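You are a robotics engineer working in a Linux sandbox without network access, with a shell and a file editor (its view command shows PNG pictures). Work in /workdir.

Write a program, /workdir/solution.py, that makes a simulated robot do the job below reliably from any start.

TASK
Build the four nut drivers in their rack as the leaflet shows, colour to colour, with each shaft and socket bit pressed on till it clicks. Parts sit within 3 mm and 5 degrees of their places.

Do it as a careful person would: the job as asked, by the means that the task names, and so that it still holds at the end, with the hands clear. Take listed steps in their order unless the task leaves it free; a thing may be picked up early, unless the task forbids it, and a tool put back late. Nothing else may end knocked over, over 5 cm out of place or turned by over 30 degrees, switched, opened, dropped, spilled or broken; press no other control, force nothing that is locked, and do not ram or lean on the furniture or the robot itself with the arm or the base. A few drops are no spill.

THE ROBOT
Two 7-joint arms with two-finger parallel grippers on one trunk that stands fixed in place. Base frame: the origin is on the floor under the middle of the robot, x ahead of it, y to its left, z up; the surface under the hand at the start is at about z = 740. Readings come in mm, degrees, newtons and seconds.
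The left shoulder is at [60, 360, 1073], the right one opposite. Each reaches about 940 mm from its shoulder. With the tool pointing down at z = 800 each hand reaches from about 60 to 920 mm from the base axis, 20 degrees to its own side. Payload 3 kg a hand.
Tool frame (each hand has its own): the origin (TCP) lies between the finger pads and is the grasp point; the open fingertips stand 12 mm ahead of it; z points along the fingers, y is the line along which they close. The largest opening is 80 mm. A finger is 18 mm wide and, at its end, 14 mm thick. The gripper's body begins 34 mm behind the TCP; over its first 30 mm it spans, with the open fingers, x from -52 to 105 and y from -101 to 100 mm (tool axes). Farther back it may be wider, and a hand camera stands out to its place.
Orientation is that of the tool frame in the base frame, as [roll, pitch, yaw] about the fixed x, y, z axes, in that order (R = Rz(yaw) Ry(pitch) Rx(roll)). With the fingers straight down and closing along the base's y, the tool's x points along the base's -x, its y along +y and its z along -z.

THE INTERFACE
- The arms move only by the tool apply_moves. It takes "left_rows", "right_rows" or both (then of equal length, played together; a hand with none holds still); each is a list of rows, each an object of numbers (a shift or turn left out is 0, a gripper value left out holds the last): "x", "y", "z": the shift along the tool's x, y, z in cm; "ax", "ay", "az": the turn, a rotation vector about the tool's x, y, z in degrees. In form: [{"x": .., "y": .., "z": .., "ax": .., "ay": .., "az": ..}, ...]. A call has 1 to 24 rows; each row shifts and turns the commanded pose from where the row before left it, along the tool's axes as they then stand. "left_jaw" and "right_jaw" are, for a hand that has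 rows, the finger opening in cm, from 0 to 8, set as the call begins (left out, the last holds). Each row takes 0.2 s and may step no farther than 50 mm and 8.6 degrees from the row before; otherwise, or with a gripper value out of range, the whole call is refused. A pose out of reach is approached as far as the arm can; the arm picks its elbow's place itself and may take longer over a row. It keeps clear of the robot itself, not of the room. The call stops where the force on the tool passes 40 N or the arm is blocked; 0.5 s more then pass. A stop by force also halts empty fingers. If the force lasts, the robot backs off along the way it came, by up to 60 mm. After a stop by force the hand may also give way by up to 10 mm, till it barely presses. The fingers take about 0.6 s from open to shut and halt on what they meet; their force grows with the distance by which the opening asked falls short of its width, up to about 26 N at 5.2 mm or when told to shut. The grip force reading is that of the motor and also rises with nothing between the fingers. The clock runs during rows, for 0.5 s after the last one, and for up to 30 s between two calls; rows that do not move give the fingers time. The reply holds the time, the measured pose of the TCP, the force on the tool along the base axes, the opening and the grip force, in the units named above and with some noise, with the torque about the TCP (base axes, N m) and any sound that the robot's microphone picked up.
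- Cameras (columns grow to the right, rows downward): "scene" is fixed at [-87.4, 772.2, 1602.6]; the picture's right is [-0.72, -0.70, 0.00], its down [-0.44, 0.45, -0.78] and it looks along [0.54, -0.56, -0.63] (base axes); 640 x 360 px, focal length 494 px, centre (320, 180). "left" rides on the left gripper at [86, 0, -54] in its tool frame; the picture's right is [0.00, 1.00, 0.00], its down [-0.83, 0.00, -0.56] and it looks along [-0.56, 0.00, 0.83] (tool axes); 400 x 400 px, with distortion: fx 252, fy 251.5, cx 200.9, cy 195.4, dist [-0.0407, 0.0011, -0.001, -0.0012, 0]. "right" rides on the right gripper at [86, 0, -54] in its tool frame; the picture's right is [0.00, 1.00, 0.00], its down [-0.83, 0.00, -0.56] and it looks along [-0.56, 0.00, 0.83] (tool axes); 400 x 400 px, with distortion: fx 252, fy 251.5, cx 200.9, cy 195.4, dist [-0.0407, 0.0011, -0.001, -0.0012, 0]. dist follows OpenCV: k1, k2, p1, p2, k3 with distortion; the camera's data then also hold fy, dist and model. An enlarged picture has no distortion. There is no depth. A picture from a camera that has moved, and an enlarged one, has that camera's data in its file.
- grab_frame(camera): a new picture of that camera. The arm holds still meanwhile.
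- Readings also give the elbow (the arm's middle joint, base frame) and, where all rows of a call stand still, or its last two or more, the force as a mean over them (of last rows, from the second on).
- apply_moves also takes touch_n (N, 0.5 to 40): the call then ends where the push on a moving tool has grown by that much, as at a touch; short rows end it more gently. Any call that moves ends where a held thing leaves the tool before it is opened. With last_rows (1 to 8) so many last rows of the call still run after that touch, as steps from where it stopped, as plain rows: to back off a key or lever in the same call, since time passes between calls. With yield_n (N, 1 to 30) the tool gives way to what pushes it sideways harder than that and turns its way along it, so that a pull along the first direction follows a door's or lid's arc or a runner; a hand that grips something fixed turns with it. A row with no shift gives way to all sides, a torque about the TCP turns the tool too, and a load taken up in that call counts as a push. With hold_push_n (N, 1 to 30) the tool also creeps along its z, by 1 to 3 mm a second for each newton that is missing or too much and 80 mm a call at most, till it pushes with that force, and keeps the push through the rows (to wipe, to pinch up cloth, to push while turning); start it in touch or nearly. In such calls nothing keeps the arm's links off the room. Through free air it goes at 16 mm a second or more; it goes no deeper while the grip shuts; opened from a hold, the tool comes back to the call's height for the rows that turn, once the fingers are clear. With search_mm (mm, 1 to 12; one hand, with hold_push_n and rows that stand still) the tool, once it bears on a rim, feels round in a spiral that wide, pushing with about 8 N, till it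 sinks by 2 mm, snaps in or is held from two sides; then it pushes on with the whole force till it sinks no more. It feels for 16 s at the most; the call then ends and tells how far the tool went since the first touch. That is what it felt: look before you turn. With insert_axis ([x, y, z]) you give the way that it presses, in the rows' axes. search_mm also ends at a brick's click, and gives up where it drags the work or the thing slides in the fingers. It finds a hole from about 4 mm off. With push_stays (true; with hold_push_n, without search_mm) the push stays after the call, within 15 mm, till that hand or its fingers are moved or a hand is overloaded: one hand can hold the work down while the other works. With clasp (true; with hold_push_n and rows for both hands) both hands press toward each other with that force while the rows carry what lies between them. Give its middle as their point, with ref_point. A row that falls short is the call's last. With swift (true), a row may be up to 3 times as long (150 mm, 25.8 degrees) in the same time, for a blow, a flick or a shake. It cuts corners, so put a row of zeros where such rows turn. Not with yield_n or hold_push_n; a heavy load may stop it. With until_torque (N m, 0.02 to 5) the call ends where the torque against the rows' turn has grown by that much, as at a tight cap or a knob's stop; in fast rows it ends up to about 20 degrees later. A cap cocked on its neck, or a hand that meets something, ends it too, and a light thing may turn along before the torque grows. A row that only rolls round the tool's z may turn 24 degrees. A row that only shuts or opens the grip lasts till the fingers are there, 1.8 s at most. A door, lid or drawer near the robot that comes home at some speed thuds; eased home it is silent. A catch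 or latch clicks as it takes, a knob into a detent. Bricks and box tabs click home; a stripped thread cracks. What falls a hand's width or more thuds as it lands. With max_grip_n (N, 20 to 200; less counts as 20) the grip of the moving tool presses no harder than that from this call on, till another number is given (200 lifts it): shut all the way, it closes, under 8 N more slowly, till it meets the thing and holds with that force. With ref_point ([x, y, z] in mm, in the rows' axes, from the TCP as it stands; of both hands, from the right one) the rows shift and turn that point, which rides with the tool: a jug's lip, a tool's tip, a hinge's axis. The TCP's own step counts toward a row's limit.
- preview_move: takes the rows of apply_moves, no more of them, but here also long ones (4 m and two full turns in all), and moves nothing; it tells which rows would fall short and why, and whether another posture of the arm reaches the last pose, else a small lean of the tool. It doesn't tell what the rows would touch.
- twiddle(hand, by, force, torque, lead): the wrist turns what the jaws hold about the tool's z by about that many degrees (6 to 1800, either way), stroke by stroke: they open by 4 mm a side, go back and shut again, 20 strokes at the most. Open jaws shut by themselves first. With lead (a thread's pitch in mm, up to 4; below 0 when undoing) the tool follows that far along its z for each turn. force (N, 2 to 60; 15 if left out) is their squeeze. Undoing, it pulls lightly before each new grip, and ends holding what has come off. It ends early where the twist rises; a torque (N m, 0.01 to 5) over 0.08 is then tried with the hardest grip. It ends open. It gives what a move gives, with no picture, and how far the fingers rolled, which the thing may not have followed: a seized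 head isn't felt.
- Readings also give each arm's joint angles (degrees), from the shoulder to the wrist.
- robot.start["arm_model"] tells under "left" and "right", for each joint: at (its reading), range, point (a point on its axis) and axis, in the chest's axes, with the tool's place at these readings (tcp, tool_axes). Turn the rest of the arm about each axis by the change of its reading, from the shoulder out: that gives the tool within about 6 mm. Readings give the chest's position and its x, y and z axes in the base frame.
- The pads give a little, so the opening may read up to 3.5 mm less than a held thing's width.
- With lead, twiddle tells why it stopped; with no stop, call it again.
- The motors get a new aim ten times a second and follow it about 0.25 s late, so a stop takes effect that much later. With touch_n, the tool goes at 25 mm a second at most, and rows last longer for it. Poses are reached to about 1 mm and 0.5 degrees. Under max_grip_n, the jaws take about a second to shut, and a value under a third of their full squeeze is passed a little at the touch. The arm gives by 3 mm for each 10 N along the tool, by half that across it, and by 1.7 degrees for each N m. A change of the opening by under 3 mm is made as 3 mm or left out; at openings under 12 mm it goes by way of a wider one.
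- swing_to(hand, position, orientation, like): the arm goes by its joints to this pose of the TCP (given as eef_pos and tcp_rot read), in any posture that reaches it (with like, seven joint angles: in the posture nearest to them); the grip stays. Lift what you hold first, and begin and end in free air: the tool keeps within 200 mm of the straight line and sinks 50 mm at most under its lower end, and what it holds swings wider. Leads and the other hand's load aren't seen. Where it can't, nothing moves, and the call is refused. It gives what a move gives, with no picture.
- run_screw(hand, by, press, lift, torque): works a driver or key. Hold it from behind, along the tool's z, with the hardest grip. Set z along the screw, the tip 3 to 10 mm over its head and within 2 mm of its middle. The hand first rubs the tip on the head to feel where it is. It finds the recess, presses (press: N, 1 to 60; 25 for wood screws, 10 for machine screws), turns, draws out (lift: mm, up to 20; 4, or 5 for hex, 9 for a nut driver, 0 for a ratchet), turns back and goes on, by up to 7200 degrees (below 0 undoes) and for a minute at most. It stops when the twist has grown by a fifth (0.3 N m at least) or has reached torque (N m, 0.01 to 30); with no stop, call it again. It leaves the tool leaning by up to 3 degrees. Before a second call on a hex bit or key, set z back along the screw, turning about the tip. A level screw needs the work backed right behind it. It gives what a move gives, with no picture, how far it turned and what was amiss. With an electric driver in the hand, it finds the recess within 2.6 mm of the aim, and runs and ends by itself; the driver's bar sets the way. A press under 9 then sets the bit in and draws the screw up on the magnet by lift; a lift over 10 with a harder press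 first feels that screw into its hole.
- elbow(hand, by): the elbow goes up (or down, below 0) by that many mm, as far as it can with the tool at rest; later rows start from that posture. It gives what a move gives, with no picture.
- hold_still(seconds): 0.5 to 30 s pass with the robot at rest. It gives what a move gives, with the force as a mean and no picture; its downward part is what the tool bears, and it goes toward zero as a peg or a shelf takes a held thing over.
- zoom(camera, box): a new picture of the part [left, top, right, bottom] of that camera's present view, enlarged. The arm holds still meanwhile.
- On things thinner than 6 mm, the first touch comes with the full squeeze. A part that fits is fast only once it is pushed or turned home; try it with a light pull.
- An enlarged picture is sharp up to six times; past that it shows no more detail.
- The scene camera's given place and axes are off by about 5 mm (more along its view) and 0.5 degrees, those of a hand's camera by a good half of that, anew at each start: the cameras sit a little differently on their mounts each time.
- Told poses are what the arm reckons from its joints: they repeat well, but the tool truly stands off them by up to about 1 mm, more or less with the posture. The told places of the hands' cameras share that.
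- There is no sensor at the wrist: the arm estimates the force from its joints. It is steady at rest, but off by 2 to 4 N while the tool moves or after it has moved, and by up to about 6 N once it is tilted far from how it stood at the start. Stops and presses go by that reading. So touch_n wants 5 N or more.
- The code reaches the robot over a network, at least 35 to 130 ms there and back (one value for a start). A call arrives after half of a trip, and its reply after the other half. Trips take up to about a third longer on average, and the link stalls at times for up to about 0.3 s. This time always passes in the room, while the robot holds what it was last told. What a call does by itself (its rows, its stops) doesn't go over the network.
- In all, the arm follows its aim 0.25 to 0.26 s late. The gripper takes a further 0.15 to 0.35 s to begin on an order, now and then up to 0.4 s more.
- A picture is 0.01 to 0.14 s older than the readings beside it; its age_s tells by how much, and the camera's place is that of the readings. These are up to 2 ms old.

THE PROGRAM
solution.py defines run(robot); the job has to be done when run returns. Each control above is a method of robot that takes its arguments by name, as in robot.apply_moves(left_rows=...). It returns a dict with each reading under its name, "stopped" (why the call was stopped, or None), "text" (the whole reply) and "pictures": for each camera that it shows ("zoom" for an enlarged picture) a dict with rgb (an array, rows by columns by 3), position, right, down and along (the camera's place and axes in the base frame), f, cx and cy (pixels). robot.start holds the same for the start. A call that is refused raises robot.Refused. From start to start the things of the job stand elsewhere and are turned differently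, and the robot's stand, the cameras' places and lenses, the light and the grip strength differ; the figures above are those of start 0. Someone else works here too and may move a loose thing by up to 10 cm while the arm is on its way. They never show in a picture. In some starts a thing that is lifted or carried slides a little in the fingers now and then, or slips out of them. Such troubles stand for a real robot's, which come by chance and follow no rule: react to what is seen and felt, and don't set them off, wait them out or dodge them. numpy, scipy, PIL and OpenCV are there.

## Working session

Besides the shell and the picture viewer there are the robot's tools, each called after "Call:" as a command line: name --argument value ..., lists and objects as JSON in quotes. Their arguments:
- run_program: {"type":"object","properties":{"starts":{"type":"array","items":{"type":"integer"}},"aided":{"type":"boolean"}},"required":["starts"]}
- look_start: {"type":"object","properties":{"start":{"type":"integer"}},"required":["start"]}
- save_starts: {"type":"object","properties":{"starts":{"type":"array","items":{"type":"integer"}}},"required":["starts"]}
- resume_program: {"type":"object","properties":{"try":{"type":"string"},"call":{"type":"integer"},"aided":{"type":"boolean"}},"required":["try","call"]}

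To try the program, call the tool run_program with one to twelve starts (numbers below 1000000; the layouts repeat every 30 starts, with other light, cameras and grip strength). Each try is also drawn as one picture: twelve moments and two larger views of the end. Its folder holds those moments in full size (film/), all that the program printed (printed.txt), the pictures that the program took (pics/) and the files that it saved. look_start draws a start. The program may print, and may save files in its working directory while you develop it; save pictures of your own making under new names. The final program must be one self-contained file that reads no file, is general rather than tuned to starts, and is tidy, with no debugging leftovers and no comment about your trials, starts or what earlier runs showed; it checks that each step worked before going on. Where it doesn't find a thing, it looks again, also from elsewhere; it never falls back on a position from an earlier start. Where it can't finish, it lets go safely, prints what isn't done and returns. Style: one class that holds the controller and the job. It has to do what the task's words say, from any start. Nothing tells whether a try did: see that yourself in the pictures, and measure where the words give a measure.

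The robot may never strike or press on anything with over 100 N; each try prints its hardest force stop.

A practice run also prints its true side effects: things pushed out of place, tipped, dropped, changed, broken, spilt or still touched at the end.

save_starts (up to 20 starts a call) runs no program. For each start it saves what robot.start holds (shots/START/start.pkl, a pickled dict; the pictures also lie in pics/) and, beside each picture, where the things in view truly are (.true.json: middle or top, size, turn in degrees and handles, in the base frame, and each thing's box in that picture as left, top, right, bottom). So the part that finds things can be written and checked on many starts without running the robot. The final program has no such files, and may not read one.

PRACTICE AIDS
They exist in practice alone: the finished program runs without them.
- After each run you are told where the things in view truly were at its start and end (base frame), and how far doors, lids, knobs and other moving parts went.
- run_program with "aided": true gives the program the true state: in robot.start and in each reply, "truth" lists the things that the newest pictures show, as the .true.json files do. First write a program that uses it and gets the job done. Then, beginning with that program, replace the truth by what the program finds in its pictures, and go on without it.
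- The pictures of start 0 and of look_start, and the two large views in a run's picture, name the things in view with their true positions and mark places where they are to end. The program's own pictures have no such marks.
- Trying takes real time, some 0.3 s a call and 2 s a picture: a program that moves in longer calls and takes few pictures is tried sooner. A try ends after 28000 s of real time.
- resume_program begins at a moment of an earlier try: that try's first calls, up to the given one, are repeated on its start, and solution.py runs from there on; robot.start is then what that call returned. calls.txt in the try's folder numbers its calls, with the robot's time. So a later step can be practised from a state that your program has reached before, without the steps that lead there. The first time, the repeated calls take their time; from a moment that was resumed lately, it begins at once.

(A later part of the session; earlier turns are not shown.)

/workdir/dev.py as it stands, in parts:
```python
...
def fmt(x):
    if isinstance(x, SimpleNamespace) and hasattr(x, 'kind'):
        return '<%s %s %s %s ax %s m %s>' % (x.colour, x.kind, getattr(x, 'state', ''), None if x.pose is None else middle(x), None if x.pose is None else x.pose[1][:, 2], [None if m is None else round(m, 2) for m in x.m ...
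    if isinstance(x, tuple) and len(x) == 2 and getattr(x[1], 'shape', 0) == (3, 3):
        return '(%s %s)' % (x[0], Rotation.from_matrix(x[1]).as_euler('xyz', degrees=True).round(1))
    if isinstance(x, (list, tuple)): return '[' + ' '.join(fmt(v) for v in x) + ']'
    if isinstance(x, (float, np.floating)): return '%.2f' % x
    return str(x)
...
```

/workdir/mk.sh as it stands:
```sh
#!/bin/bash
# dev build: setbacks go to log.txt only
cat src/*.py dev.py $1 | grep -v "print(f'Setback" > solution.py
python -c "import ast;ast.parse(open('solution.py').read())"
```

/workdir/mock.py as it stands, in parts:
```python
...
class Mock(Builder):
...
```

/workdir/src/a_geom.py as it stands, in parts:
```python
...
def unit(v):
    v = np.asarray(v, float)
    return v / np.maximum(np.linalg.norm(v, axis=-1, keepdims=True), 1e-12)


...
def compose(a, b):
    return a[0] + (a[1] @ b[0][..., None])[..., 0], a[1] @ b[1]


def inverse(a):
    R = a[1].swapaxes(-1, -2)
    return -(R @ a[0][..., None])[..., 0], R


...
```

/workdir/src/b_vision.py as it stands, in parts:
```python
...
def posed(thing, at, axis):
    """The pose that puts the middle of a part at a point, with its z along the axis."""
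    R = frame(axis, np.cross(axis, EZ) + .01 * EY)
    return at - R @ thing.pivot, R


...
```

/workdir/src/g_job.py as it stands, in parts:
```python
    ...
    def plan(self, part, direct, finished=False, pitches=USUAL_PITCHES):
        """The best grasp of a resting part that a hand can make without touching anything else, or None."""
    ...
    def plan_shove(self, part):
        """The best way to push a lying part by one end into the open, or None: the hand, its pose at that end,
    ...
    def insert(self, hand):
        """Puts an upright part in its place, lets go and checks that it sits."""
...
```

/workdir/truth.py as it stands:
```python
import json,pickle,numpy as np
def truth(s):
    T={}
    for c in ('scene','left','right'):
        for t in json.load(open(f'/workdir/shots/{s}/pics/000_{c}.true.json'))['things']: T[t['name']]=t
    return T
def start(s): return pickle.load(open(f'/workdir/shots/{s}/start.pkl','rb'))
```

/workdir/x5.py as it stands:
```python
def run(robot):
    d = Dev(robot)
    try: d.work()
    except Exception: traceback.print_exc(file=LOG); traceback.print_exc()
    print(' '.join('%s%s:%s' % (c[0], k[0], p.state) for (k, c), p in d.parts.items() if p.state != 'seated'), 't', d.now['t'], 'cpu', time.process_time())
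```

```bash
cd /workdir && export OMP_NUM_THREADS=1 && ls -d runs/*_start{13,43,73,103} 2>/dev/null; for d in $(ls -d runs/0[23]*_start{13,43,73} 2>/dev/null); do echo $d; grep -E "leaflet|(plan|shove|found): <yellow bit|SETBACK" $d/log.txt | head -8 | cut -c1-300; done; python - <<'E'
import sys; sys.path.insert(0,'/workdir')
from mock import *
import json
A=json.load(open('axes.json')); print(A['13 yellow'])
for d in (-6,-4,-2,0,2,4,8):
    m=Mock(13); m.clutter[:,0,0]+=d
    p=m.parts['bit','yellow']; at,a=map(np.array,A['13 yellow']); a=unit(a*(1,1,0)); at[2]=740+6.85; p.pose=posed(p,at-1.5*a,a)
    pl=m.plan(p,False)
    print(d,m.clutter[0,0],pl and (round(pl.merit),pl.hand,fmt(compose(p.pose,inverse(pl.grip))),pl.opening), None if pl else fmt(m.plan_shove(p)))
E
```

```text
runs/027_start43
runs/027_start43
#6 v1 t5 leaflet: ([729.49 -69.58 740.  ] [ 0.  0. -3.]) 1.12 
#29 v15 t41 leaflet: ([727.8  -71.21 740.  ] [ 0.   0.  -2.5]) 2.25 
#35 v17 t50 found: <yellow bit  [713.82 -71.11 746.85] ax [-0.63  0.78  0.  ] m [np.float64(0.81), np.float64(0.78)]>  TRUE [713.0, -71.0, 747.0] tilt 90 err [-0.12  1.06 -0.15]
#48 v23 t80 plan: <yellow bit loose [713.82 -71.11 746.85] ax [-0.63  0.78  0.  ] m []> right False -44.39 ([712.77 -77.75 756.56] [-180.   -36.    -6.1]) 39.37 1.50 [ 0.86  1.06 12.62]  TRUE [713.0, -71.0, 747.0] tilt 90 err [-0.12  1.06 -0.15]
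#168 v41 t271 SETBACK: build it slipped out of the fingers 
#402 v78 t627 plan: <yellow bit loose [ 445.75 -157.79  755.8 ] ax [ 1.   -0.01 -0.  ] m [np.float64(0.9)]> right True -0.20 ([ 436.06 -157.73  762.81] [180.   -0.  179.6]) 25.70 1.30 [1.3 0.  7. ]  TRUE [447.0, -158.0, 756.0] tilt 90 err [ 0.25  0.2  -0.2 ]
#484 v90 t751 SETBACK: build it slipped out of the fingers 
#587 v106 t894 SETBACK: build the left hand was stopped: the arm fell short 
[[713.0, -71.0, 747.0], [-0.63, 0.78, 0.0]]
-6 [788.84 -75.52 872.85] None None
-4 [790.84 -75.52 872.85] (-49, 'right', '([707.53 -70.42 756.35] [180.  -32.   -6.1])', np.float64(32.36503243191939)) None
-2 [792.84 -75.52 872.85] (-43, 'right', '([707.53 -70.42 756.35] [180.  -32.   -6.1])', np.float64(39.36503243191939)) None
0 [794.84 -75.52 872.85] (-36, 'right', '([710.02 -70.68 756.35] [180.  -32.   -6.1])', np.float64(39.36503243191939)) None
2 [796.84 -75.52 872.85] (-32, 'right', '([713.   -71.   756.35] [180.  -36.   -6.1])', np.float64(39.36503243191939)) None
4 [798.84 -75.52 872.85] (-32, 'right', '([713.   -71.   756.35] [180.  -36.   -6.1])', np.float64(39.36503243191939)) None
8 [802.84 -75.52 872.85] (-32, 'right', '([713.   -71.   756.35] [180.  -36.   -6.1])', np.float64(39.36503243191939)) None
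```

```bash
cd /workdir && python final.py && ./mk.sh x5.py && cp -r src old/src_035
```

```text
unused top {'run'}
unused methods ['__init__']
self attrs unknown set()
stored never read set()
long [] lines 1908
```

Call:
run_program --starts '[151,152,153,154,161,162,163,169,174,175,177,179]' --aided true

```text
start 151: the program ran to its end; ended at 1048 s after 698 calls; force stops 0; side effects: none; picture: runs/035_start151/film.png
truly, at the start (base frame, mm): red driver handle middle [630.0, -245.0, 762.0], turned -90.0 degrees; yellow driver handle middle [630.0, 240.0, 762.0], turned -90.0 degrees; green driver handle middle [630.0, -180.0, 762.0], turned -90.0 degrees; blue driver handle middle [630.0, 305.0, 762.0], turned -90.0 degrees; red driver shaft middle [520.0, 190.0, 800.0], turned -90.0 degrees; red socket bit middle [556.0, 118.0, 755.0], turned -76.0 degrees; yellow driver shaft middle [520.0, 90.0, 800.0], turned -90.0 degrees; yellow socket bit middle [567.0, -50.0, 756.0], turned 138.0 degrees; green driver shaft middle [520.0, 240.0, 800.0], turned -90.0 degrees; green socket bit middle [466.0, 243.0, 748.0], turned 105.0 degrees; blue driver shaft middle [520.0, 140.0, 800.0], turned -90.0 degrees; blue socket bit middle [705.0, -175.0, 758.0], turned -51.0 degrees; driver rack middle [645.0, 30.0, 772.0], turned -90.0 degrees; driver board middle [600.0, 30.0, 762.0], turned -90.0 degrees; nut driver leaflet middle [884.0, 83.0, 873.0], turned -95.0 degrees
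truly, at the end (base frame, mm): red driver handle middle [645.0, 127.0, 808.0], turned 176.0 degrees; yellow driver handle middle [645.0, 63.0, 808.0], turned 75.0 degrees; green driver handle middle [646.0, -2.0, 808.0], turned -27.0 degrees; blue driver handle middle [646.0, -66.0, 808.0], turned -89.0 degrees; red driver shaft middle [645.0, 127.0, 870.0], turned 2.0 degrees; red socket bit middle [645.0, 127.0, 923.0], turned -81.0 degrees; yellow driver shaft middle [645.0, 63.0, 870.0], turned -28.0 degrees; yellow socket bit middle [645.0, 63.0, 923.0], turned -23.0 degrees; green driver shaft middle [646.0, -2.0, 870.0], turned -41.0 degrees; green socket bit middle [646.0, -2.0, 923.0], turned -37.0 degrees; blue driver shaft middle [646.0, -66.0, 870.0], turned -64.0 degrees; blue socket bit middle [646.0, -66.0, 923.0], turned -62.0 degrees
All four nut drivers are built in their rack.
 t 1047.5 cpu 111.102280305

start 152: the program ran to its end; ended at 999 s after 668 calls; force stops 0; side effects: none; picture: runs/035_start152/film.png
truly, at the start (base frame, mm): red driver handle middle [480.0, -245.0, 762.0], turned -90.0 degrees; yellow driver handle middle [480.0, 240.0, 762.0], turned -90.0 degrees; green driver handle middle [480.0, -180.0, 762.0], turned -90.0 degrees; blue driver handle middle [480.0, 305.0, 762.0], turned -90.0 degrees; red driver shaft middle [370.0, 190.0, 800.0], turned -90.0 degrees; red socket bit middle [445.0, 201.0, 755.0], turned -30.0 degrees; yellow driver shaft middle [370.0, 90.0, 800.0], turned -90.0 degrees; yellow socket bit middle [560.0, 32.0, 756.0], turned 116.0 degrees; green driver shaft middle [370.0, 240.0, 800.0], turned -90.0 degrees; green socket bit middle [300.0, 163.0, 748.0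], turned -59.0 degrees; blue driver shaft middle [370.0, 140.0, 800.0], turned -90.0 degrees; blue socket bit middle [411.0, 189.0, 758.0], turned 30.0 degrees; nut driver leaflet middle [753.0, 94.0, 873.0], turned -77.0 degrees; yellow t-shirt middle [723.0, -421.0, 772.0], its own corners (two of the hem, then the upper outer ends) [[644.0, -425.0, 741.0], [716.0, -417.0, 741.0], [772.0, -519.0, 741.0], [668.0, -344.0, 741.0]], the middle of its top edge [807.0, -443.0, 745.0], 20% lying open; driver rack middle [495.0, 30.0, 772.0], turned -90.0 degrees; driver board middle [450.0, 30.0, 762.0], turned -90.0 degrees
truly, at the end (base frame, mm): red driver handle middle [496.0, 126.0, 808.0], turned -28.0 degrees; yellow driver handle middle [496.0, 62.0, 808.0], turned 62.0 degrees; green driver handle middle [495.0, -2.0, 808.0], turned -36.0 degrees; blue driver handle middle [495.0, -67.0, 808.0], turned -101.0 degrees; red driver shaft middle [496.0, 126.0, 870.0], turned 79.0 degrees; red socket bit middle [496.0, 126.0, 923.0], turned -4.0 degrees; yellow driver shaft middle [496.0, 62.0, 870.0], turned 79.0 degrees; yellow socket bit middle [496.0, 62.0, 923.0], turned -94.0 degrees; green driver shaft middle [495.0, -2.0, 870.0], turned 72.0 degrees; green socket bit middle [495.0, -2.0, 923.0], turned 169.0 degrees; blue driver shaft middle [495.0, -67.0, 870.0], turned 5.0 degrees; blue socket bit middle [495.0, -67.0, 923.0], turned -2.0 degrees; new gear middle [590.0, -700.0, 767.0], turned -90.0 degrees
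All four nut drivers are built in their rack.
 t 998.9 cpu 116.921779364

start 153: the program ran to its end; ended at 1002 s after 637 calls; force stops 0; side effects: none; picture: runs/035_start153/film.png
truly, at the start (base frame, mm): red driver handle middle [530.0, -345.0, 762.0], turned -90.0 degrees; yellow driver handle middle [530.0, 140.0, 762.0], turned -90.0 degrees; green driver handle middle [530.0, -280.0, 762.0], turned -90.0 degrees; blue driver handle middle [530.0, 205.0, 762.0], turned -90.0 degrees; red driver shaft middle [420.0, 90.0, 800.0], turned -90.0 degrees; red socket bit middle [343.0, -7.0, 746.0], turned -158.0 degrees; yellow driver shaft middle [420.0, -10.0, 800.0], turned -90.0 degrees; yellow socket bit middle [398.0, -309.0, 756.0], turned 23.0 degrees; green driver shaft middle [420.0, 140.0, 800.0], turned -90.0 degrees; green socket bit middle [470.0, -131.0, 757.0], turned -23.0 degrees; blue driver shaft middle [420.0, 40.0, 800.0], turned -90.0 degrees; blue socket bit middle [363.0, -135.0, 749.0], turned 106.0 degrees; nut driver leaflet middle [746.0, -61.0, 873.0], turned -87.0 degrees; driver rack middle [545.0, -70.0, 772.0], turned -90.0 degrees; yellow t-shirt middle [773.0, -520.0, 772.0], its own corners (two of the hem, then the upper outer ends) [[694.0, -525.0, 741.0], [766.0, -516.0, 741.0], [822.0, -619.0, 741.0], [719.0, -444.0, 741.0]], the middle of its top edge [857.0, -543.0, 745.0], 20% lying open; driver board middle [500.0, -70.0, 762.0], turned -90.0 degrees
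truly, at the end (base frame, mm): red driver handle middle [545.0, 25.0, 808.0], turned 177.0 degrees; yellow driver handle middle [546.0, -39.0, 808.0], turned -104.0 degrees; green driver handle middle [545.0, -102.0, 808.0], turned 142.0 degrees; blue driver handle middle [545.0, -165.0, 808.0], turned -119.0 degrees; red driver shaft middle [545.0, 25.0, 870.0], turned 1.0 degrees; red socket bit middle [545.0, 25.0, 923.0], turned -80.0 degrees; yellow driver shaft middle [546.0, -39.0, 870.0], turned -124.0 degrees; green driver shaft middle [545.0, -102.0, 870.0], turned 76.0 degrees; green socket bit middle [545.0, -102.0, 923.0], turned 80.0 degrees; blue driver shaft middle [545.0, -165.0, 870.0], turned -130.0 degrees; blue socket bit middle [545.0, -165.0, 923.0], turned 58.0 degrees
All four nut drivers are built in their rack.
 t 1001.8 cpu 114.99851522

start 154: the program ran to its end; ended at 1023 s after 659 calls; force stops 0; side effects: none; picture: runs/035_start154/film.png
truly, at the start (base frame, mm): red driver handle middle [480.0, -245.0, 762.0], turned -90.0 degrees; yellow driver handle middle [480.0, 240.0, 762.0], turned -90.0 degrees; green driver handle middle [480.0, -180.0, 762.0], turned -90.0 degrees; blue driver handle middle [480.0, 305.0, 762.0], turned -90.0 degrees; red driver shaft middle [370.0, 190.0, 800.0], turned -90.0 degrees; red socket bit middle [540.0, 198.0, 755.0], turned 5.0 degrees; yellow driver shaft middle [370.0, 90.0, 800.0], turned -90.0 degrees; yellow socket bit middle [347.0, -249.0, 756.0], turned 13.0 degrees; green driver shaft middle [370.0, 240.0, 800.0], turned -90.0 degrees; green socket bit middle [373.0, -212.0, 757.0], turned 68.0 degrees; blue driver shaft middle [370.0, 140.0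, 800.0], turned -90.0 degrees; blue socket bit middle [373.0, 54.0, 758.0], turned 168.0 degrees; nut driver leaflet middle [758.0, 90.0, 873.0], turned -75.0 degrees; driver rack middle [495.0, 30.0, 772.0], turned -90.0 degrees; yellow t-shirt middle [723.0, -420.0, 772.0], its own corners (two of the hem, then the upper outer ends) [[644.0, -425.0, 741.0], [716.0, -416.0, 741.0], [772.0, -519.0, 741.0], [668.0, -344.0, 741.0]], the middle of its top edge [807.0, -443.0, 745.0], 20% lying open; driver board middle [450.0, 30.0, 762.0], turned -90.0 degrees
truly, at the end (base frame, mm): red driver handle middle [496.0, 126.0, 808.0], turned 161.0 degrees; yellow driver handle middle [496.0, 62.0, 808.0], turned -64.0 degrees; green driver handle middle [496.0, -2.0, 808.0], turned 152.0 degrees; blue driver handle middle [495.0, -66.0, 808.0], turned -116.0 degrees; red driver shaft middle [496.0, 126.0, 870.0], turned -87.0 degrees; red socket bit middle [496.0, 126.0, 923.0], turned 100.0 degrees; yellow driver shaft middle [496.0, 62.0, 870.0], turned 166.0 degrees; yellow socket bit middle [496.0, 62.0, 923.0], turned 174.0 degrees; green driver shaft middle [496.0, -2.0, 870.0], turned -101.0 degrees; green socket bit middle [496.0, -2.0, 923.0], turned 177.0 degrees; blue driver shaft middle [495.0, -66.0, 870.0], turned -33.0 degrees; blue socket bit middle [495.0, -66.0, 923.0], turned 155.0 degrees; new gear middle [590.0, -700.0, 767.0], turned -90.0 degrees
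All four nut drivers are built in their rack.
 t 1023.3 cpu 122.812532971

start 161: the program ran to its end; ended at 2196 s after 1646 calls; force stops 0; side effects: none; picture: runs/035_start161/film.png
truly, at the start (base frame, mm): red driver handle middle [480.0, -345.0, 762.0], turned -90.0 degrees; yellow driver handle middle [480.0, 140.0, 762.0], turned -90.0 degrees; green driver handle middle [480.0, -280.0, 762.0], turned -90.0 degrees; blue driver handle middle [480.0, 205.0, 762.0], turned -90.0 degrees; red driver shaft middle [370.0, 90.0, 800.0], turned -90.0 degrees; red socket bit middle [567.0, -120.0, 755.0], turned 33.0 degrees; yellow driver shaft middle [370.0, -10.0, 800.0], turned -90.0 degrees; yellow socket bit middle [340.0, 38.0, 756.0], turned -154.0 degrees; green driver shaft middle [370.0, 140.0, 800.0], turned -90.0 degrees; green socket bit middle [362.0, -74.0, 757.0], turned -25.0 degrees; blue driver shaft middle [370.0, 40.0, 800.0], turned -90.0 degrees; blue socket bit middle [404.0, 88.0, 758.0], turned 6.0 degrees; nut driver leaflet middle [726.0, 35.0, 873.0], turned -96.0 degrees; driver rack middle [495.0, -70.0, 772.0], turned -90.0 degrees; driver board middle [450.0, -70.0, 762.0], turned -90.0 degrees; yellow t-shirt middle [723.0, -520.0, 772.0], its own corners (two of the hem, then the upper outer ends) [[644.0, -525.0, 741.0], [716.0, -516.0, 741.0], [772.0, -619.0, 741.0], [669.0, -444.0, 741.0]], the middle of its top edge [807.0, -543.0, 745.0], 20% lying open
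truly, at the end (base frame, mm): red driver handle middle [495.0, 26.0, 808.0], turned 152.0 degrees; yellow driver handle middle [495.0, -38.0, 808.0], turned -112.0 degrees; green driver handle middle [495.0, -102.0, 808.0], turned -41.0 degrees; blue driver handle middle [495.0, -166.0, 808.0], turned -116.0 degrees; red driver shaft middle [419.0, -37.0, 755.0], turned 43.0 degrees; red socket bit middle [370.0, -106.0, 755.0], turned -108.0 degrees; yellow driver shaft middle [495.0, -38.0, 870.0], turned -151.0 degrees; yellow socket bit middle [495.0, -38.0, 923.0], turned -54.0 degrees; green driver shaft middle [495.0, -102.0, 870.0], turned 73.0 degrees; green socket bit middle [495.0, -102.0, 923.0], turned -10.0 degrees; blue driver shaft middle [495.0, -166.0, 870.0], turned -38.0 degrees; new gear middle [590.0, -800.0, 767.0], turned -90.0 degrees; yellow t-shirt middle [723.0, -520.0, 772.0], its own corners (two of the hem, then the upper outer ends) [[644.0, -525.0, 741.0], [716.0, -516.0, 741.0], [772.0, -619.0, 741.0], [669.0, -444.0, 741.0]], the middle of its top edge [807.0, -543.0, 745.0], 20% lying open
Not in place: the red shaft, the red bit.
rs:loose rb:loose t 2196.5 cpu 286.320302995

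start 162: the program ran to its end; ended at 961 s after 650 calls; force stops 0; side effects: none; picture: runs/035_start162/film.png
truly, at the start (base frame, mm): red driver handle middle [630.0, -295.0, 762.0], turned -90.0 degrees; yellow driver handle middle [630.0, 190.0, 762.0], turned -90.0 degrees; green driver handle middle [630.0, -230.0, 762.0], turned -90.0 degrees; blue driver handle middle [630.0, 255.0, 762.0], turned -90.0 degrees; red driver shaft middle [520.0, 140.0, 800.0], turned -90.0 degrees; red socket bit middle [715.0, -5.0, 755.0], turned 103.0 degrees; yellow driver shaft middle [520.0, 40.0, 800.0], turned -90.0 degrees; yellow socket bit middle [550.0, -179.0, 756.0], turned 152.0 degrees; green driver shaft middle [520.0, 190.0, 800.0], turned -90.0 degrees; green socket bit middle [533.0, -136.0, 757.0], turned -58.0 degrees; blue driver shaft middle [520.0, 90.0, 800.0], turned -90.0 degrees; blue socket bit middle [547.0, -100.0, 758.0], turned 55.0 degrees; driver rack middle [645.0, -20.0, 772.0], turned -90.0 degrees; driver board middle [600.0, -20.0, 762.0], turned -90.0 degrees; nut driver leaflet middle [911.0, 28.0, 873.0], turned -78.0 degrees
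truly, at the end (base frame, mm): red driver handle middle [646.0, 77.0, 808.0], turned -25.0 degrees; yellow driver handle middle [645.0, 13.0, 808.0], turned -116.0 degrees; green driver handle middle [646.0, -52.0, 808.0], turned -33.0 degrees; blue driver handle middle [645.0, -116.0, 808.0], turned -93.0 degrees; red driver shaft middle [646.0, 77.0, 870.0], turned -64.0 degrees; red socket bit middle [646.0, 77.0, 923.0], turned -54.0 degrees; yellow driver shaft middle [645.0, 13.0, 870.0], turned -62.0 degrees; yellow socket bit middle [645.0, 13.0, 923.0], turned -53.0 degrees; green driver shaft middle [646.0, -52.0, 870.0], turned -62.0 degrees; green socket bit middle [646.0, -52.0, 923.0], turned -54.0 degrees; blue driver shaft middle [645.0, -116.0, 870.0], turned -60.0 degrees; blue socket bit middle [645.0, -116.0, 923.0], turned -52.0 degrees
All four nut drivers are built in their rack.
 t 961.3 cpu 89.679401957

start 163: the program ran to its end; ended at 1013 s after 659 calls; force stops 0; side effects: none; picture: runs/035_start163/film.png
truly, at the start (base frame, mm): red driver handle middle [580.0, -345.0, 762.0], turned -90.0 degrees; yellow driver handle middle [580.0, 140.0, 762.0], turned -90.0 degrees; green driver handle middle [580.0, -280.0, 762.0], turned -90.0 degrees; blue driver handle middle [580.0, 205.0, 762.0], turned -90.0 degrees; red driver shaft middle [470.0, 90.0, 800.0], turned -90.0 degrees; red socket bit middle [462.0, -374.0, 755.0], turned -11.0 degrees; yellow driver shaft middle [470.0, -10.0, 800.0], turned -90.0 degrees; yellow socket bit middle [713.0, -71.0, 747.0], turned 39.0 degrees; green driver shaft middle [470.0, 140.0, 800.0], turned -90.0 degrees; green socket bit middle [488.0, -303.0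, 757.0], turned 11.0 degrees; blue driver shaft middle [470.0, 40.0, 800.0], turned -90.0 degrees; blue socket bit middle [485.0, -91.0, 758.0], turned 175.0 degrees; driver rack middle [595.0, -70.0, 772.0], turned -90.0 degrees; driver board middle [550.0, -70.0, 762.0], turned -90.0 degrees; nut driver leaflet middle [823.0, -77.0, 873.0], turned -93.0 degrees; yellow t-shirt middle [823.0, -520.0, 772.0], its own corners (two of the hem, then the upper outer ends) [[744.0, -525.0, 741.0], [816.0, -516.0, 741.0], [872.0, -619.0, 741.0], [769.0, -443.0, 741.0]], the middle of its top edge [907.0, -543.0, 745.0], 20% lying open
truly, at the end (base frame, mm): red driver handle middle [595.0, 25.0, 808.0], turned 169.0 degrees; yellow driver handle middle [595.0, -38.0, 808.0], turned -83.0 degrees; green driver handle middle [595.0, -102.0, 808.0], turned -30.0 degrees; blue driver handle middle [595.0, -166.0, 808.0], turned -108.0 degrees; red driver shaft middle [595.0, 25.0, 870.0], turned -26.0 degrees; red socket bit middle [595.0, 25.0, 923.0], turned 162.0 degrees; yellow driver shaft middle [595.0, -38.0, 870.0], turned -104.0 degrees; yellow socket bit middle [595.0, -38.0, 923.0], turned 173.0 degrees; green driver shaft middle [595.0, -102.0, 870.0], turned -36.0 degrees; green socket bit middle [595.0, -102.0, 923.0], turned 150.0 degrees; blue driver shaft middle [595.0, -166.0, 870.0], turned -96.0 degrees; blue socket bit middle [595.0, -166.0, 923.0], turned -179.0 degrees
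All four nut drivers are built in their rack.
 t 1013.0 cpu 93.458010027

start 169: the program ran to its end; ended at 1131 s after 766 calls; force stops 0; side effects: none; picture: runs/035_start169/film.png
truly, at the start (base frame, mm): red driver handle middle [530.0, -395.0, 762.0], turned -90.0 degrees; yellow driver handle middle [530.0, 90.0, 762.0], turned -90.0 degrees; green driver handle middle [530.0, -330.0, 762.0], turned -90.0 degrees; blue driver handle middle [530.0, 155.0, 762.0], turned -90.0 degrees; red driver shaft middle [420.0, 40.0, 800.0], turned -90.0 degrees; red socket bit middle [418.0, -91.0, 755.0], turned 161.0 degrees; yellow driver shaft middle [420.0, -60.0, 800.0], turned -90.0 degrees; yellow socket bit middle [371.0, -242.0, 752.0], turned -168.0 degrees; green driver shaft middle [420.0, 90.0, 800.0], turned -90.0 degrees; green socket bit middle [614.0, 37.0, 757.0], turned -164.0 degrees; blue driver shaft middle [420.0, -10.0, 800.0], turned -90.0 degrees; blue socket bit middle [612.0, -100.0, 758.0], turned 143.0 degrees; driver rack middle [545.0, -120.0, 772.0], turned -90.0 degrees; driver board middle [500.0, -120.0, 762.0], turned -90.0 degrees; nut driver leaflet middle [820.0, -92.0, 873.0], turned -86.0 degrees
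truly, at the end (base frame, mm): yellow driver handle middle [545.0, -88.0, 808.0], turned 62.0 degrees; green driver handle middle [545.0, -151.0, 808.0], turned 153.0 degrees; blue driver handle middle [545.0, -216.0, 808.0], turned 61.0 degrees; red driver shaft middle [546.0, -23.0, 870.0], turned -63.0 degrees; red socket bit middle [546.0, -23.0, 923.0], turned -143.0 degrees; yellow driver shaft middle [545.0, -88.0, 870.0], turned -161.0 degrees; yellow socket bit middle [545.0, -88.0, 923.0], turned 110.0 degrees; green driver shaft middle [545.0, -151.0, 870.0], turned -69.0 degrees; green socket bit middle [545.0, -151.0, 923.0], turned -64.0 degrees; blue driver shaft middle [545.0, -216.0, 870.0], turned -44.0 degrees; blue socket bit middle [545.0, -217.0, 923.0], turned 55.0 degrees
All four nut drivers are built in their rack.
 t 1131.2 cpu 115.08143624

start 174: the program ran to its end; ended at 980 s after 653 calls; force stops 0; side effects: none; picture: runs/035_start174/film.png
truly, at the start (base frame, mm): red driver handle middle [480.0, -195.0, 762.0], turned -90.0 degrees; yellow driver handle middle [480.0, 290.0, 762.0], turned -90.0 degrees; green driver handle middle [480.0, -130.0, 762.0], turned -90.0 degrees; blue driver handle middle [480.0, 355.0, 762.0], turned -90.0 degrees; red driver shaft middle [370.0, 240.0, 800.0], turned -90.0 degrees; red socket bit middle [484.0, -243.0, 752.0], turned -89.0 degrees; yellow driver shaft middle [370.0, 140.0, 800.0], turned -90.0 degrees; yellow socket bit middle [566.0, -80.0, 756.0], turned 10.0 degrees; green driver shaft middle [370.0, 290.0, 800.0], turned -90.0 degrees; green socket bit middle [338.0, 280.0, 757.0], turned 55.0 degrees; blue driver shaft middle [370.0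, 190.0, 800.0], turned -90.0 degrees; blue socket bit middle [344.0, 81.0, 758.0], turned -72.0 degrees; driver rack middle [495.0, 80.0, 772.0], turned -90.0 degrees; driver board middle [450.0, 80.0, 762.0], turned -90.0 degrees; nut driver leaflet middle [764.0, 115.0, 873.0], turned -90.0 degrees
truly, at the end (base frame, mm): red driver handle middle [494.0, 176.0, 808.0], turned 178.0 degrees; yellow driver handle middle [495.0, 112.0, 808.0], turned 63.0 degrees; green driver handle middle [495.0, 48.0, 808.0], turned 153.0 degrees; blue driver handle middle [495.0, -16.0, 808.0], turned 62.0 degrees; red driver shaft middle [494.0, 176.0, 870.0], turned -89.0 degrees; red socket bit middle [495.0, 176.0, 923.0], turned 101.0 degrees; yellow driver shaft middle [495.0, 112.0, 870.0], turned -149.0 degrees; yellow socket bit middle [495.0, 112.0, 923.0], turned 128.0 degrees; green driver shaft middle [495.0, 48.0, 870.0], turned -122.0 degrees; green socket bit middle [495.0, 48.0, 923.0], turned 153.0 degrees; blue driver shaft middle [495.0, -16.0, 870.0], turned -176.0 degrees; blue socket bit middle [495.0, -16.0, 923.0], turned 102.0 degrees; new gear middle [590.0, -650.0, 767.0], turned -90.0 degrees
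All four nut drivers are built in their rack.
 t 980.0 cpu 85.569037062

start 175: the program ran to its end; ended at 999 s after 669 calls; force stops 0; side effects: none; picture: runs/035_start175/film.png
truly, at the start (base frame, mm): red driver handle middle [530.0, -295.0, 762.0], turned -90.0 degrees; yellow driver handle middle [530.0, 190.0, 762.0], turned -90.0 degrees; green driver handle middle [530.0, -230.0, 762.0], turned -90.0 degrees; blue driver handle middle [530.0, 255.0, 762.0], turned -90.0 degrees; red driver shaft middle [420.0, 140.0, 800.0], turned -90.0 degrees; red socket bit middle [514.0, 141.0, 755.0], turned -164.0 degrees; yellow driver shaft middle [420.0, 40.0, 800.0], turned -90.0 degrees; yellow socket bit middle [328.0, -232.0, 747.0], turned -145.0 degrees; green driver shaft middle [420.0, 190.0, 800.0], turned -90.0 degrees; green socket bit middle [437.0, -185.0, 757.0], turned -47.0 degrees; blue driver shaft middle [420.0, 90.0, 800.0], turned -90.0 degrees; blue socket bit middle [367.0, 107.0, 749.0], turned 165.0 degrees; nut driver leaflet middle [820.0, 8.0, 873.0], turned -86.0 degrees; driver rack middle [545.0, -20.0, 772.0], turned -90.0 degrees; driver board middle [500.0, -20.0, 762.0], turned -90.0 degrees; yellow t-shirt middle [773.0, -470.0, 772.0], its own corners (two of the hem, then the upper outer ends) [[694.0, -475.0, 741.0], [766.0, -466.0, 741.0], [822.0, -569.0, 741.0], [719.0, -394.0, 741.0]], the middle of its top edge [857.0, -493.0, 745.0], 20% lying open
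truly, at the end (base frame, mm): yellow driver handle middle [546.0, 12.0, 808.0], turned -97.0 degrees; blue driver handle middle [546.0, -116.0, 808.0], turned -119.0 degrees; red driver shaft middle [545.0, 75.0, 870.0], turned 112.0 degrees; red socket bit middle [545.0, 75.0, 923.0], turned -72.0 degrees; yellow driver shaft middle [546.0, 12.0, 870.0], turned -38.0 degrees; green driver shaft middle [545.0, -52.0, 870.0], turned 90.0 degrees; blue driver shaft middle [546.0, -116.0, 870.0], turned -132.0 degrees; blue socket bit middle [546.0, -116.0, 923.0], turned -122.0 degrees; new gear middle [640.0, -750.0, 767.0], turned -90.0 degrees
All four nut drivers are built in their rack.
 t 999.0 cpu 116.988031326

start 177: the program ran to its end; ended at 981 s after 654 calls; force stops 0; side effects: none; picture: runs/035_start177/film.png
truly, at the start (base frame, mm): red driver handle middle [580.0, -295.0, 762.0], turned -90.0 degrees; yellow driver handle middle [580.0, 190.0, 762.0], turned -90.0 degrees; green driver handle middle [580.0, -230.0, 762.0], turned -90.0 degrees; blue driver handle middle [580.0, 255.0, 762.0], turned -90.0 degrees; red driver shaft middle [470.0, 140.0, 800.0], turned -90.0 degrees; red socket bit middle [455.0, -379.0, 746.0], turned -121.0 degrees; yellow driver shaft middle [470.0, 40.0, 800.0], turned -90.0 degrees; yellow socket bit middle [604.0, -379.0, 747.0], turned 106.0 degrees; green driver shaft middle [470.0, 190.0, 800.0], turned -90.0 degrees; green socket bit middle [683.0, -57.0, 748.0], turned 5.0 degrees; blue driver shaft middle [470.0, 90.0, 800.0], turned -90.0 degrees; blue socket bit middle [519.0, 59.0, 758.0], turned 101.0 degrees; driver rack middle [595.0, -20.0, 772.0], turned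 -90.0 degrees; driver board middle [550.0, -20.0, 762.0], turned -90.0 degrees; nut driver leaflet middle [858.0, -17.0, 873.0], turned -97.0 degrees
truly, at the end (base frame, mm): red driver handle middle [595.0, 76.0, 808.0], turned 157.0 degrees; yellow driver handle middle [596.0, 12.0, 808.0], turned 90.0 degrees; green driver handle middle [595.0, -53.0, 808.0], turned 155.0 degrees; blue driver handle middle [596.0, -115.0, 808.0], turned 59.0 degrees; red driver shaft middle [595.0, 76.0, 870.0], turned -62.0 degrees; red socket bit middle [595.0, 76.0, 923.0], turned 36.0 degrees; yellow driver shaft middle [596.0, 12.0, 870.0], turned -17.0 degrees; yellow socket bit middle [596.0, 12.0, 923.0], turned 171.0 degrees; green driver shaft middle [595.0, -53.0, 870.0], turned -60.0 degrees; green socket bit middle [595.0, -53.0, 923.0], turned 128.0 degrees; blue driver shaft middle [596.0, -115.0, 870.0], turned -135.0 degrees; blue socket bit middle [596.0, -115.0, 923.0], turned -142.0 degrees
All four nut drivers are built in their rack.
 t 980.8 cpu 89.296256513

start 179: the program ran to its end; ended at 918 s after 643 calls; force stops 0; side effects: none; picture: runs/035_start179/film.png
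truly, at the start (base frame, mm): red driver handle middle [530.0, -295.0, 762.0], turned -90.0 degrees; yellow driver handle middle [530.0, 190.0, 762.0], turned -90.0 degrees; green driver handle middle [530.0, -230.0, 762.0], turned -90.0 degrees; blue driver handle middle [530.0, 255.0, 762.0], turned -90.0 degrees; red driver shaft middle [420.0, 140.0, 800.0], turned -90.0 degrees; red socket bit middle [330.0, -113.0, 746.0], turned 179.0 degrees; yellow driver shaft middle [420.0, 40.0, 800.0], turned -90.0 degrees; yellow socket bit middle [369.0, 42.0, 747.0], turned 178.0 degrees; green driver shaft middle [420.0, 190.0, 800.0], turned -90.0 degrees; green socket bit middle [393.0, 151.0, 757.0], turned 2.0 degrees; blue driver shaft middle [420.0, 90.0, 800.0], turned -90.0 degrees; blue socket bit middle [673.0, -226.0, 749.0], turned 160.0 degrees; driver rack middle [545.0, -20.0, 772.0], turned -90.0 degrees; yellow t-shirt middle [773.0, -470.0, 772.0], its own corners (two of the hem, then the upper outer ends) [[694.0, -475.0, 741.0], [766.0, -466.0, 741.0], [822.0, -569.0, 741.0], [719.0, -394.0, 741.0]], the middle of its top edge [857.0, -493.0, 745.0], 20% lying open; nut driver leaflet middle [817.0, 5.0, 873.0], turned -104.0 degrees; driver board middle [500.0, -20.0, 762.0], turned -90.0 degrees
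truly, at the end (base frame, mm): red driver handle middle [545.0, 76.0, 808.0], turned -26.0 degrees; yellow driver handle middle [546.0, 11.0, 808.0], turned -103.0 degrees; green driver handle middle [545.0, -53.0, 808.0], turned -40.0 degrees; blue driver handle middle [545.0, -116.0, 808.0], turned -114.0 degrees; red driver shaft middle [545.0, 76.0, 870.0], turned 83.0 degrees; red socket bit middle [545.0, 76.0, 923.0], turned -180.0 degrees; yellow driver shaft middle [546.0, 11.0, 870.0], turned -33.0 degrees; yellow socket bit middle [545.0, 11.0, 923.0], turned -27.0 degrees; green driver shaft middle [545.0, -53.0, 870.0], turned 74.0 degrees; green socket bit middle [545.0, -53.0, 923.0], turned -99.0 degrees; blue driver shaft middle [545.0, -116.0, 870.0], turned -118.0 degrees; blue socket bit middle [545.0, -116.0, 923.0], turned -113.0 degrees; new gear middle [640.0, -750.0, 767.0], turned -90.0 degrees
All four nut drivers are built in their rack.
 t 917.9 cpu 79.940654675
```

```bash
cd /workdir && python sm.py 35 | cut -c1-1500
```

```text
== 035_start151 All four nut drivers are built in their rack.
 t 1047.5 cpu 111.102280305
#71 yb put down; #448 gb build it slipped out of the fingers; #519 rb put down; #607 bb put down
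== 035_start152 All four nut drivers are built in their rack.
 t 998.9 cpu 116.921779364
#442 gb put down; #522 rb put down; #587 bb put down
== 035_start153 All four nut drivers are built in their rack.
 t 1001.8 cpu 114.99851522
#430 gb put down; #566 bb put down
== 035_start154 All four nut drivers are built in their rack.
 t 1023.3 cpu 122.812532971
#371 yb build it is not where it was; #396 yb put down; #516 rb put down; #587 bb put down
== 035_start161 Not in place: the red shaft, the red bit.
rs:loose rb:loose t 2196.5 cpu 286.320302995
#68 rb move_aside it slipped out of the fingers; #241 rh build it slipped out of the fingers; #406 rs build it does not go in+; #440 rs put down; #446 rs build it is not where it was; #482 rs put down; #548 rs build it does not go in+; #589 rs put down; #595 rs build it is not where it was; #630 rs put down; #698 rs build it does not go in; #705 rs put down; #799 rs build it does not go in+; #841 rs put down; #929 rs build it does not go in; #936 rs put down; #980 yb put down; #996 yb build it slipped out of the fingers; #1019 yb put down; #1090 gb put down; #1122 gb no way; #1122 gb build the right hand has no clear way; #1160 bb put down; #1282 rs build it does not go in+; #1322 rs put down; #1398 rs build it does not go in+; #1435 rs put down; #1441 rs build it is not where it was; #1481 rs put down; #1518 rs build it slipped out of the fingers; #1547 rs build the fingers missed it+++
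== 035_start162 All four nut drivers are built in their rack.
 t 961.3 cpu 89.679401957
#56 gb put down; #77 rb put down; #560 bb put down
== 035_start163 All four nut drivers are built in their rack.
 t 1013.0 cpu 93.458010027
#65 yb put down; #451 gb put down; #578 bb put down
== 035_start169 All four nut drivers are built in their rack.
 t 1131.2 cpu 115.08143624
#69 bb put down; #409 yb build it is not where it was; #447 yb build it slipped out of the fingers; #558 gb build it slipped out of the fingers; #637 rb put down
== 035_start174 All four nut drivers are built in their rack.
 t 980.0 cpu 85.569037062
#454 gb put down
== 035_start175 All four nut drivers are built in their rack.
 t 999.0 cpu 116.988031326
#444 gb put down; #517 rb put down; #591 bb put down
== 035_start177 All four nut drivers are built in their rack.
 t 980.8 cpu 89.296256513
#71 gb put down; #510 rb put down; #582 bb put down
== 035_start179 All four nut drivers are built in their rack.
 t 917.9 cpu 79.940654675
#395 yb put down; #470 gb put down
```

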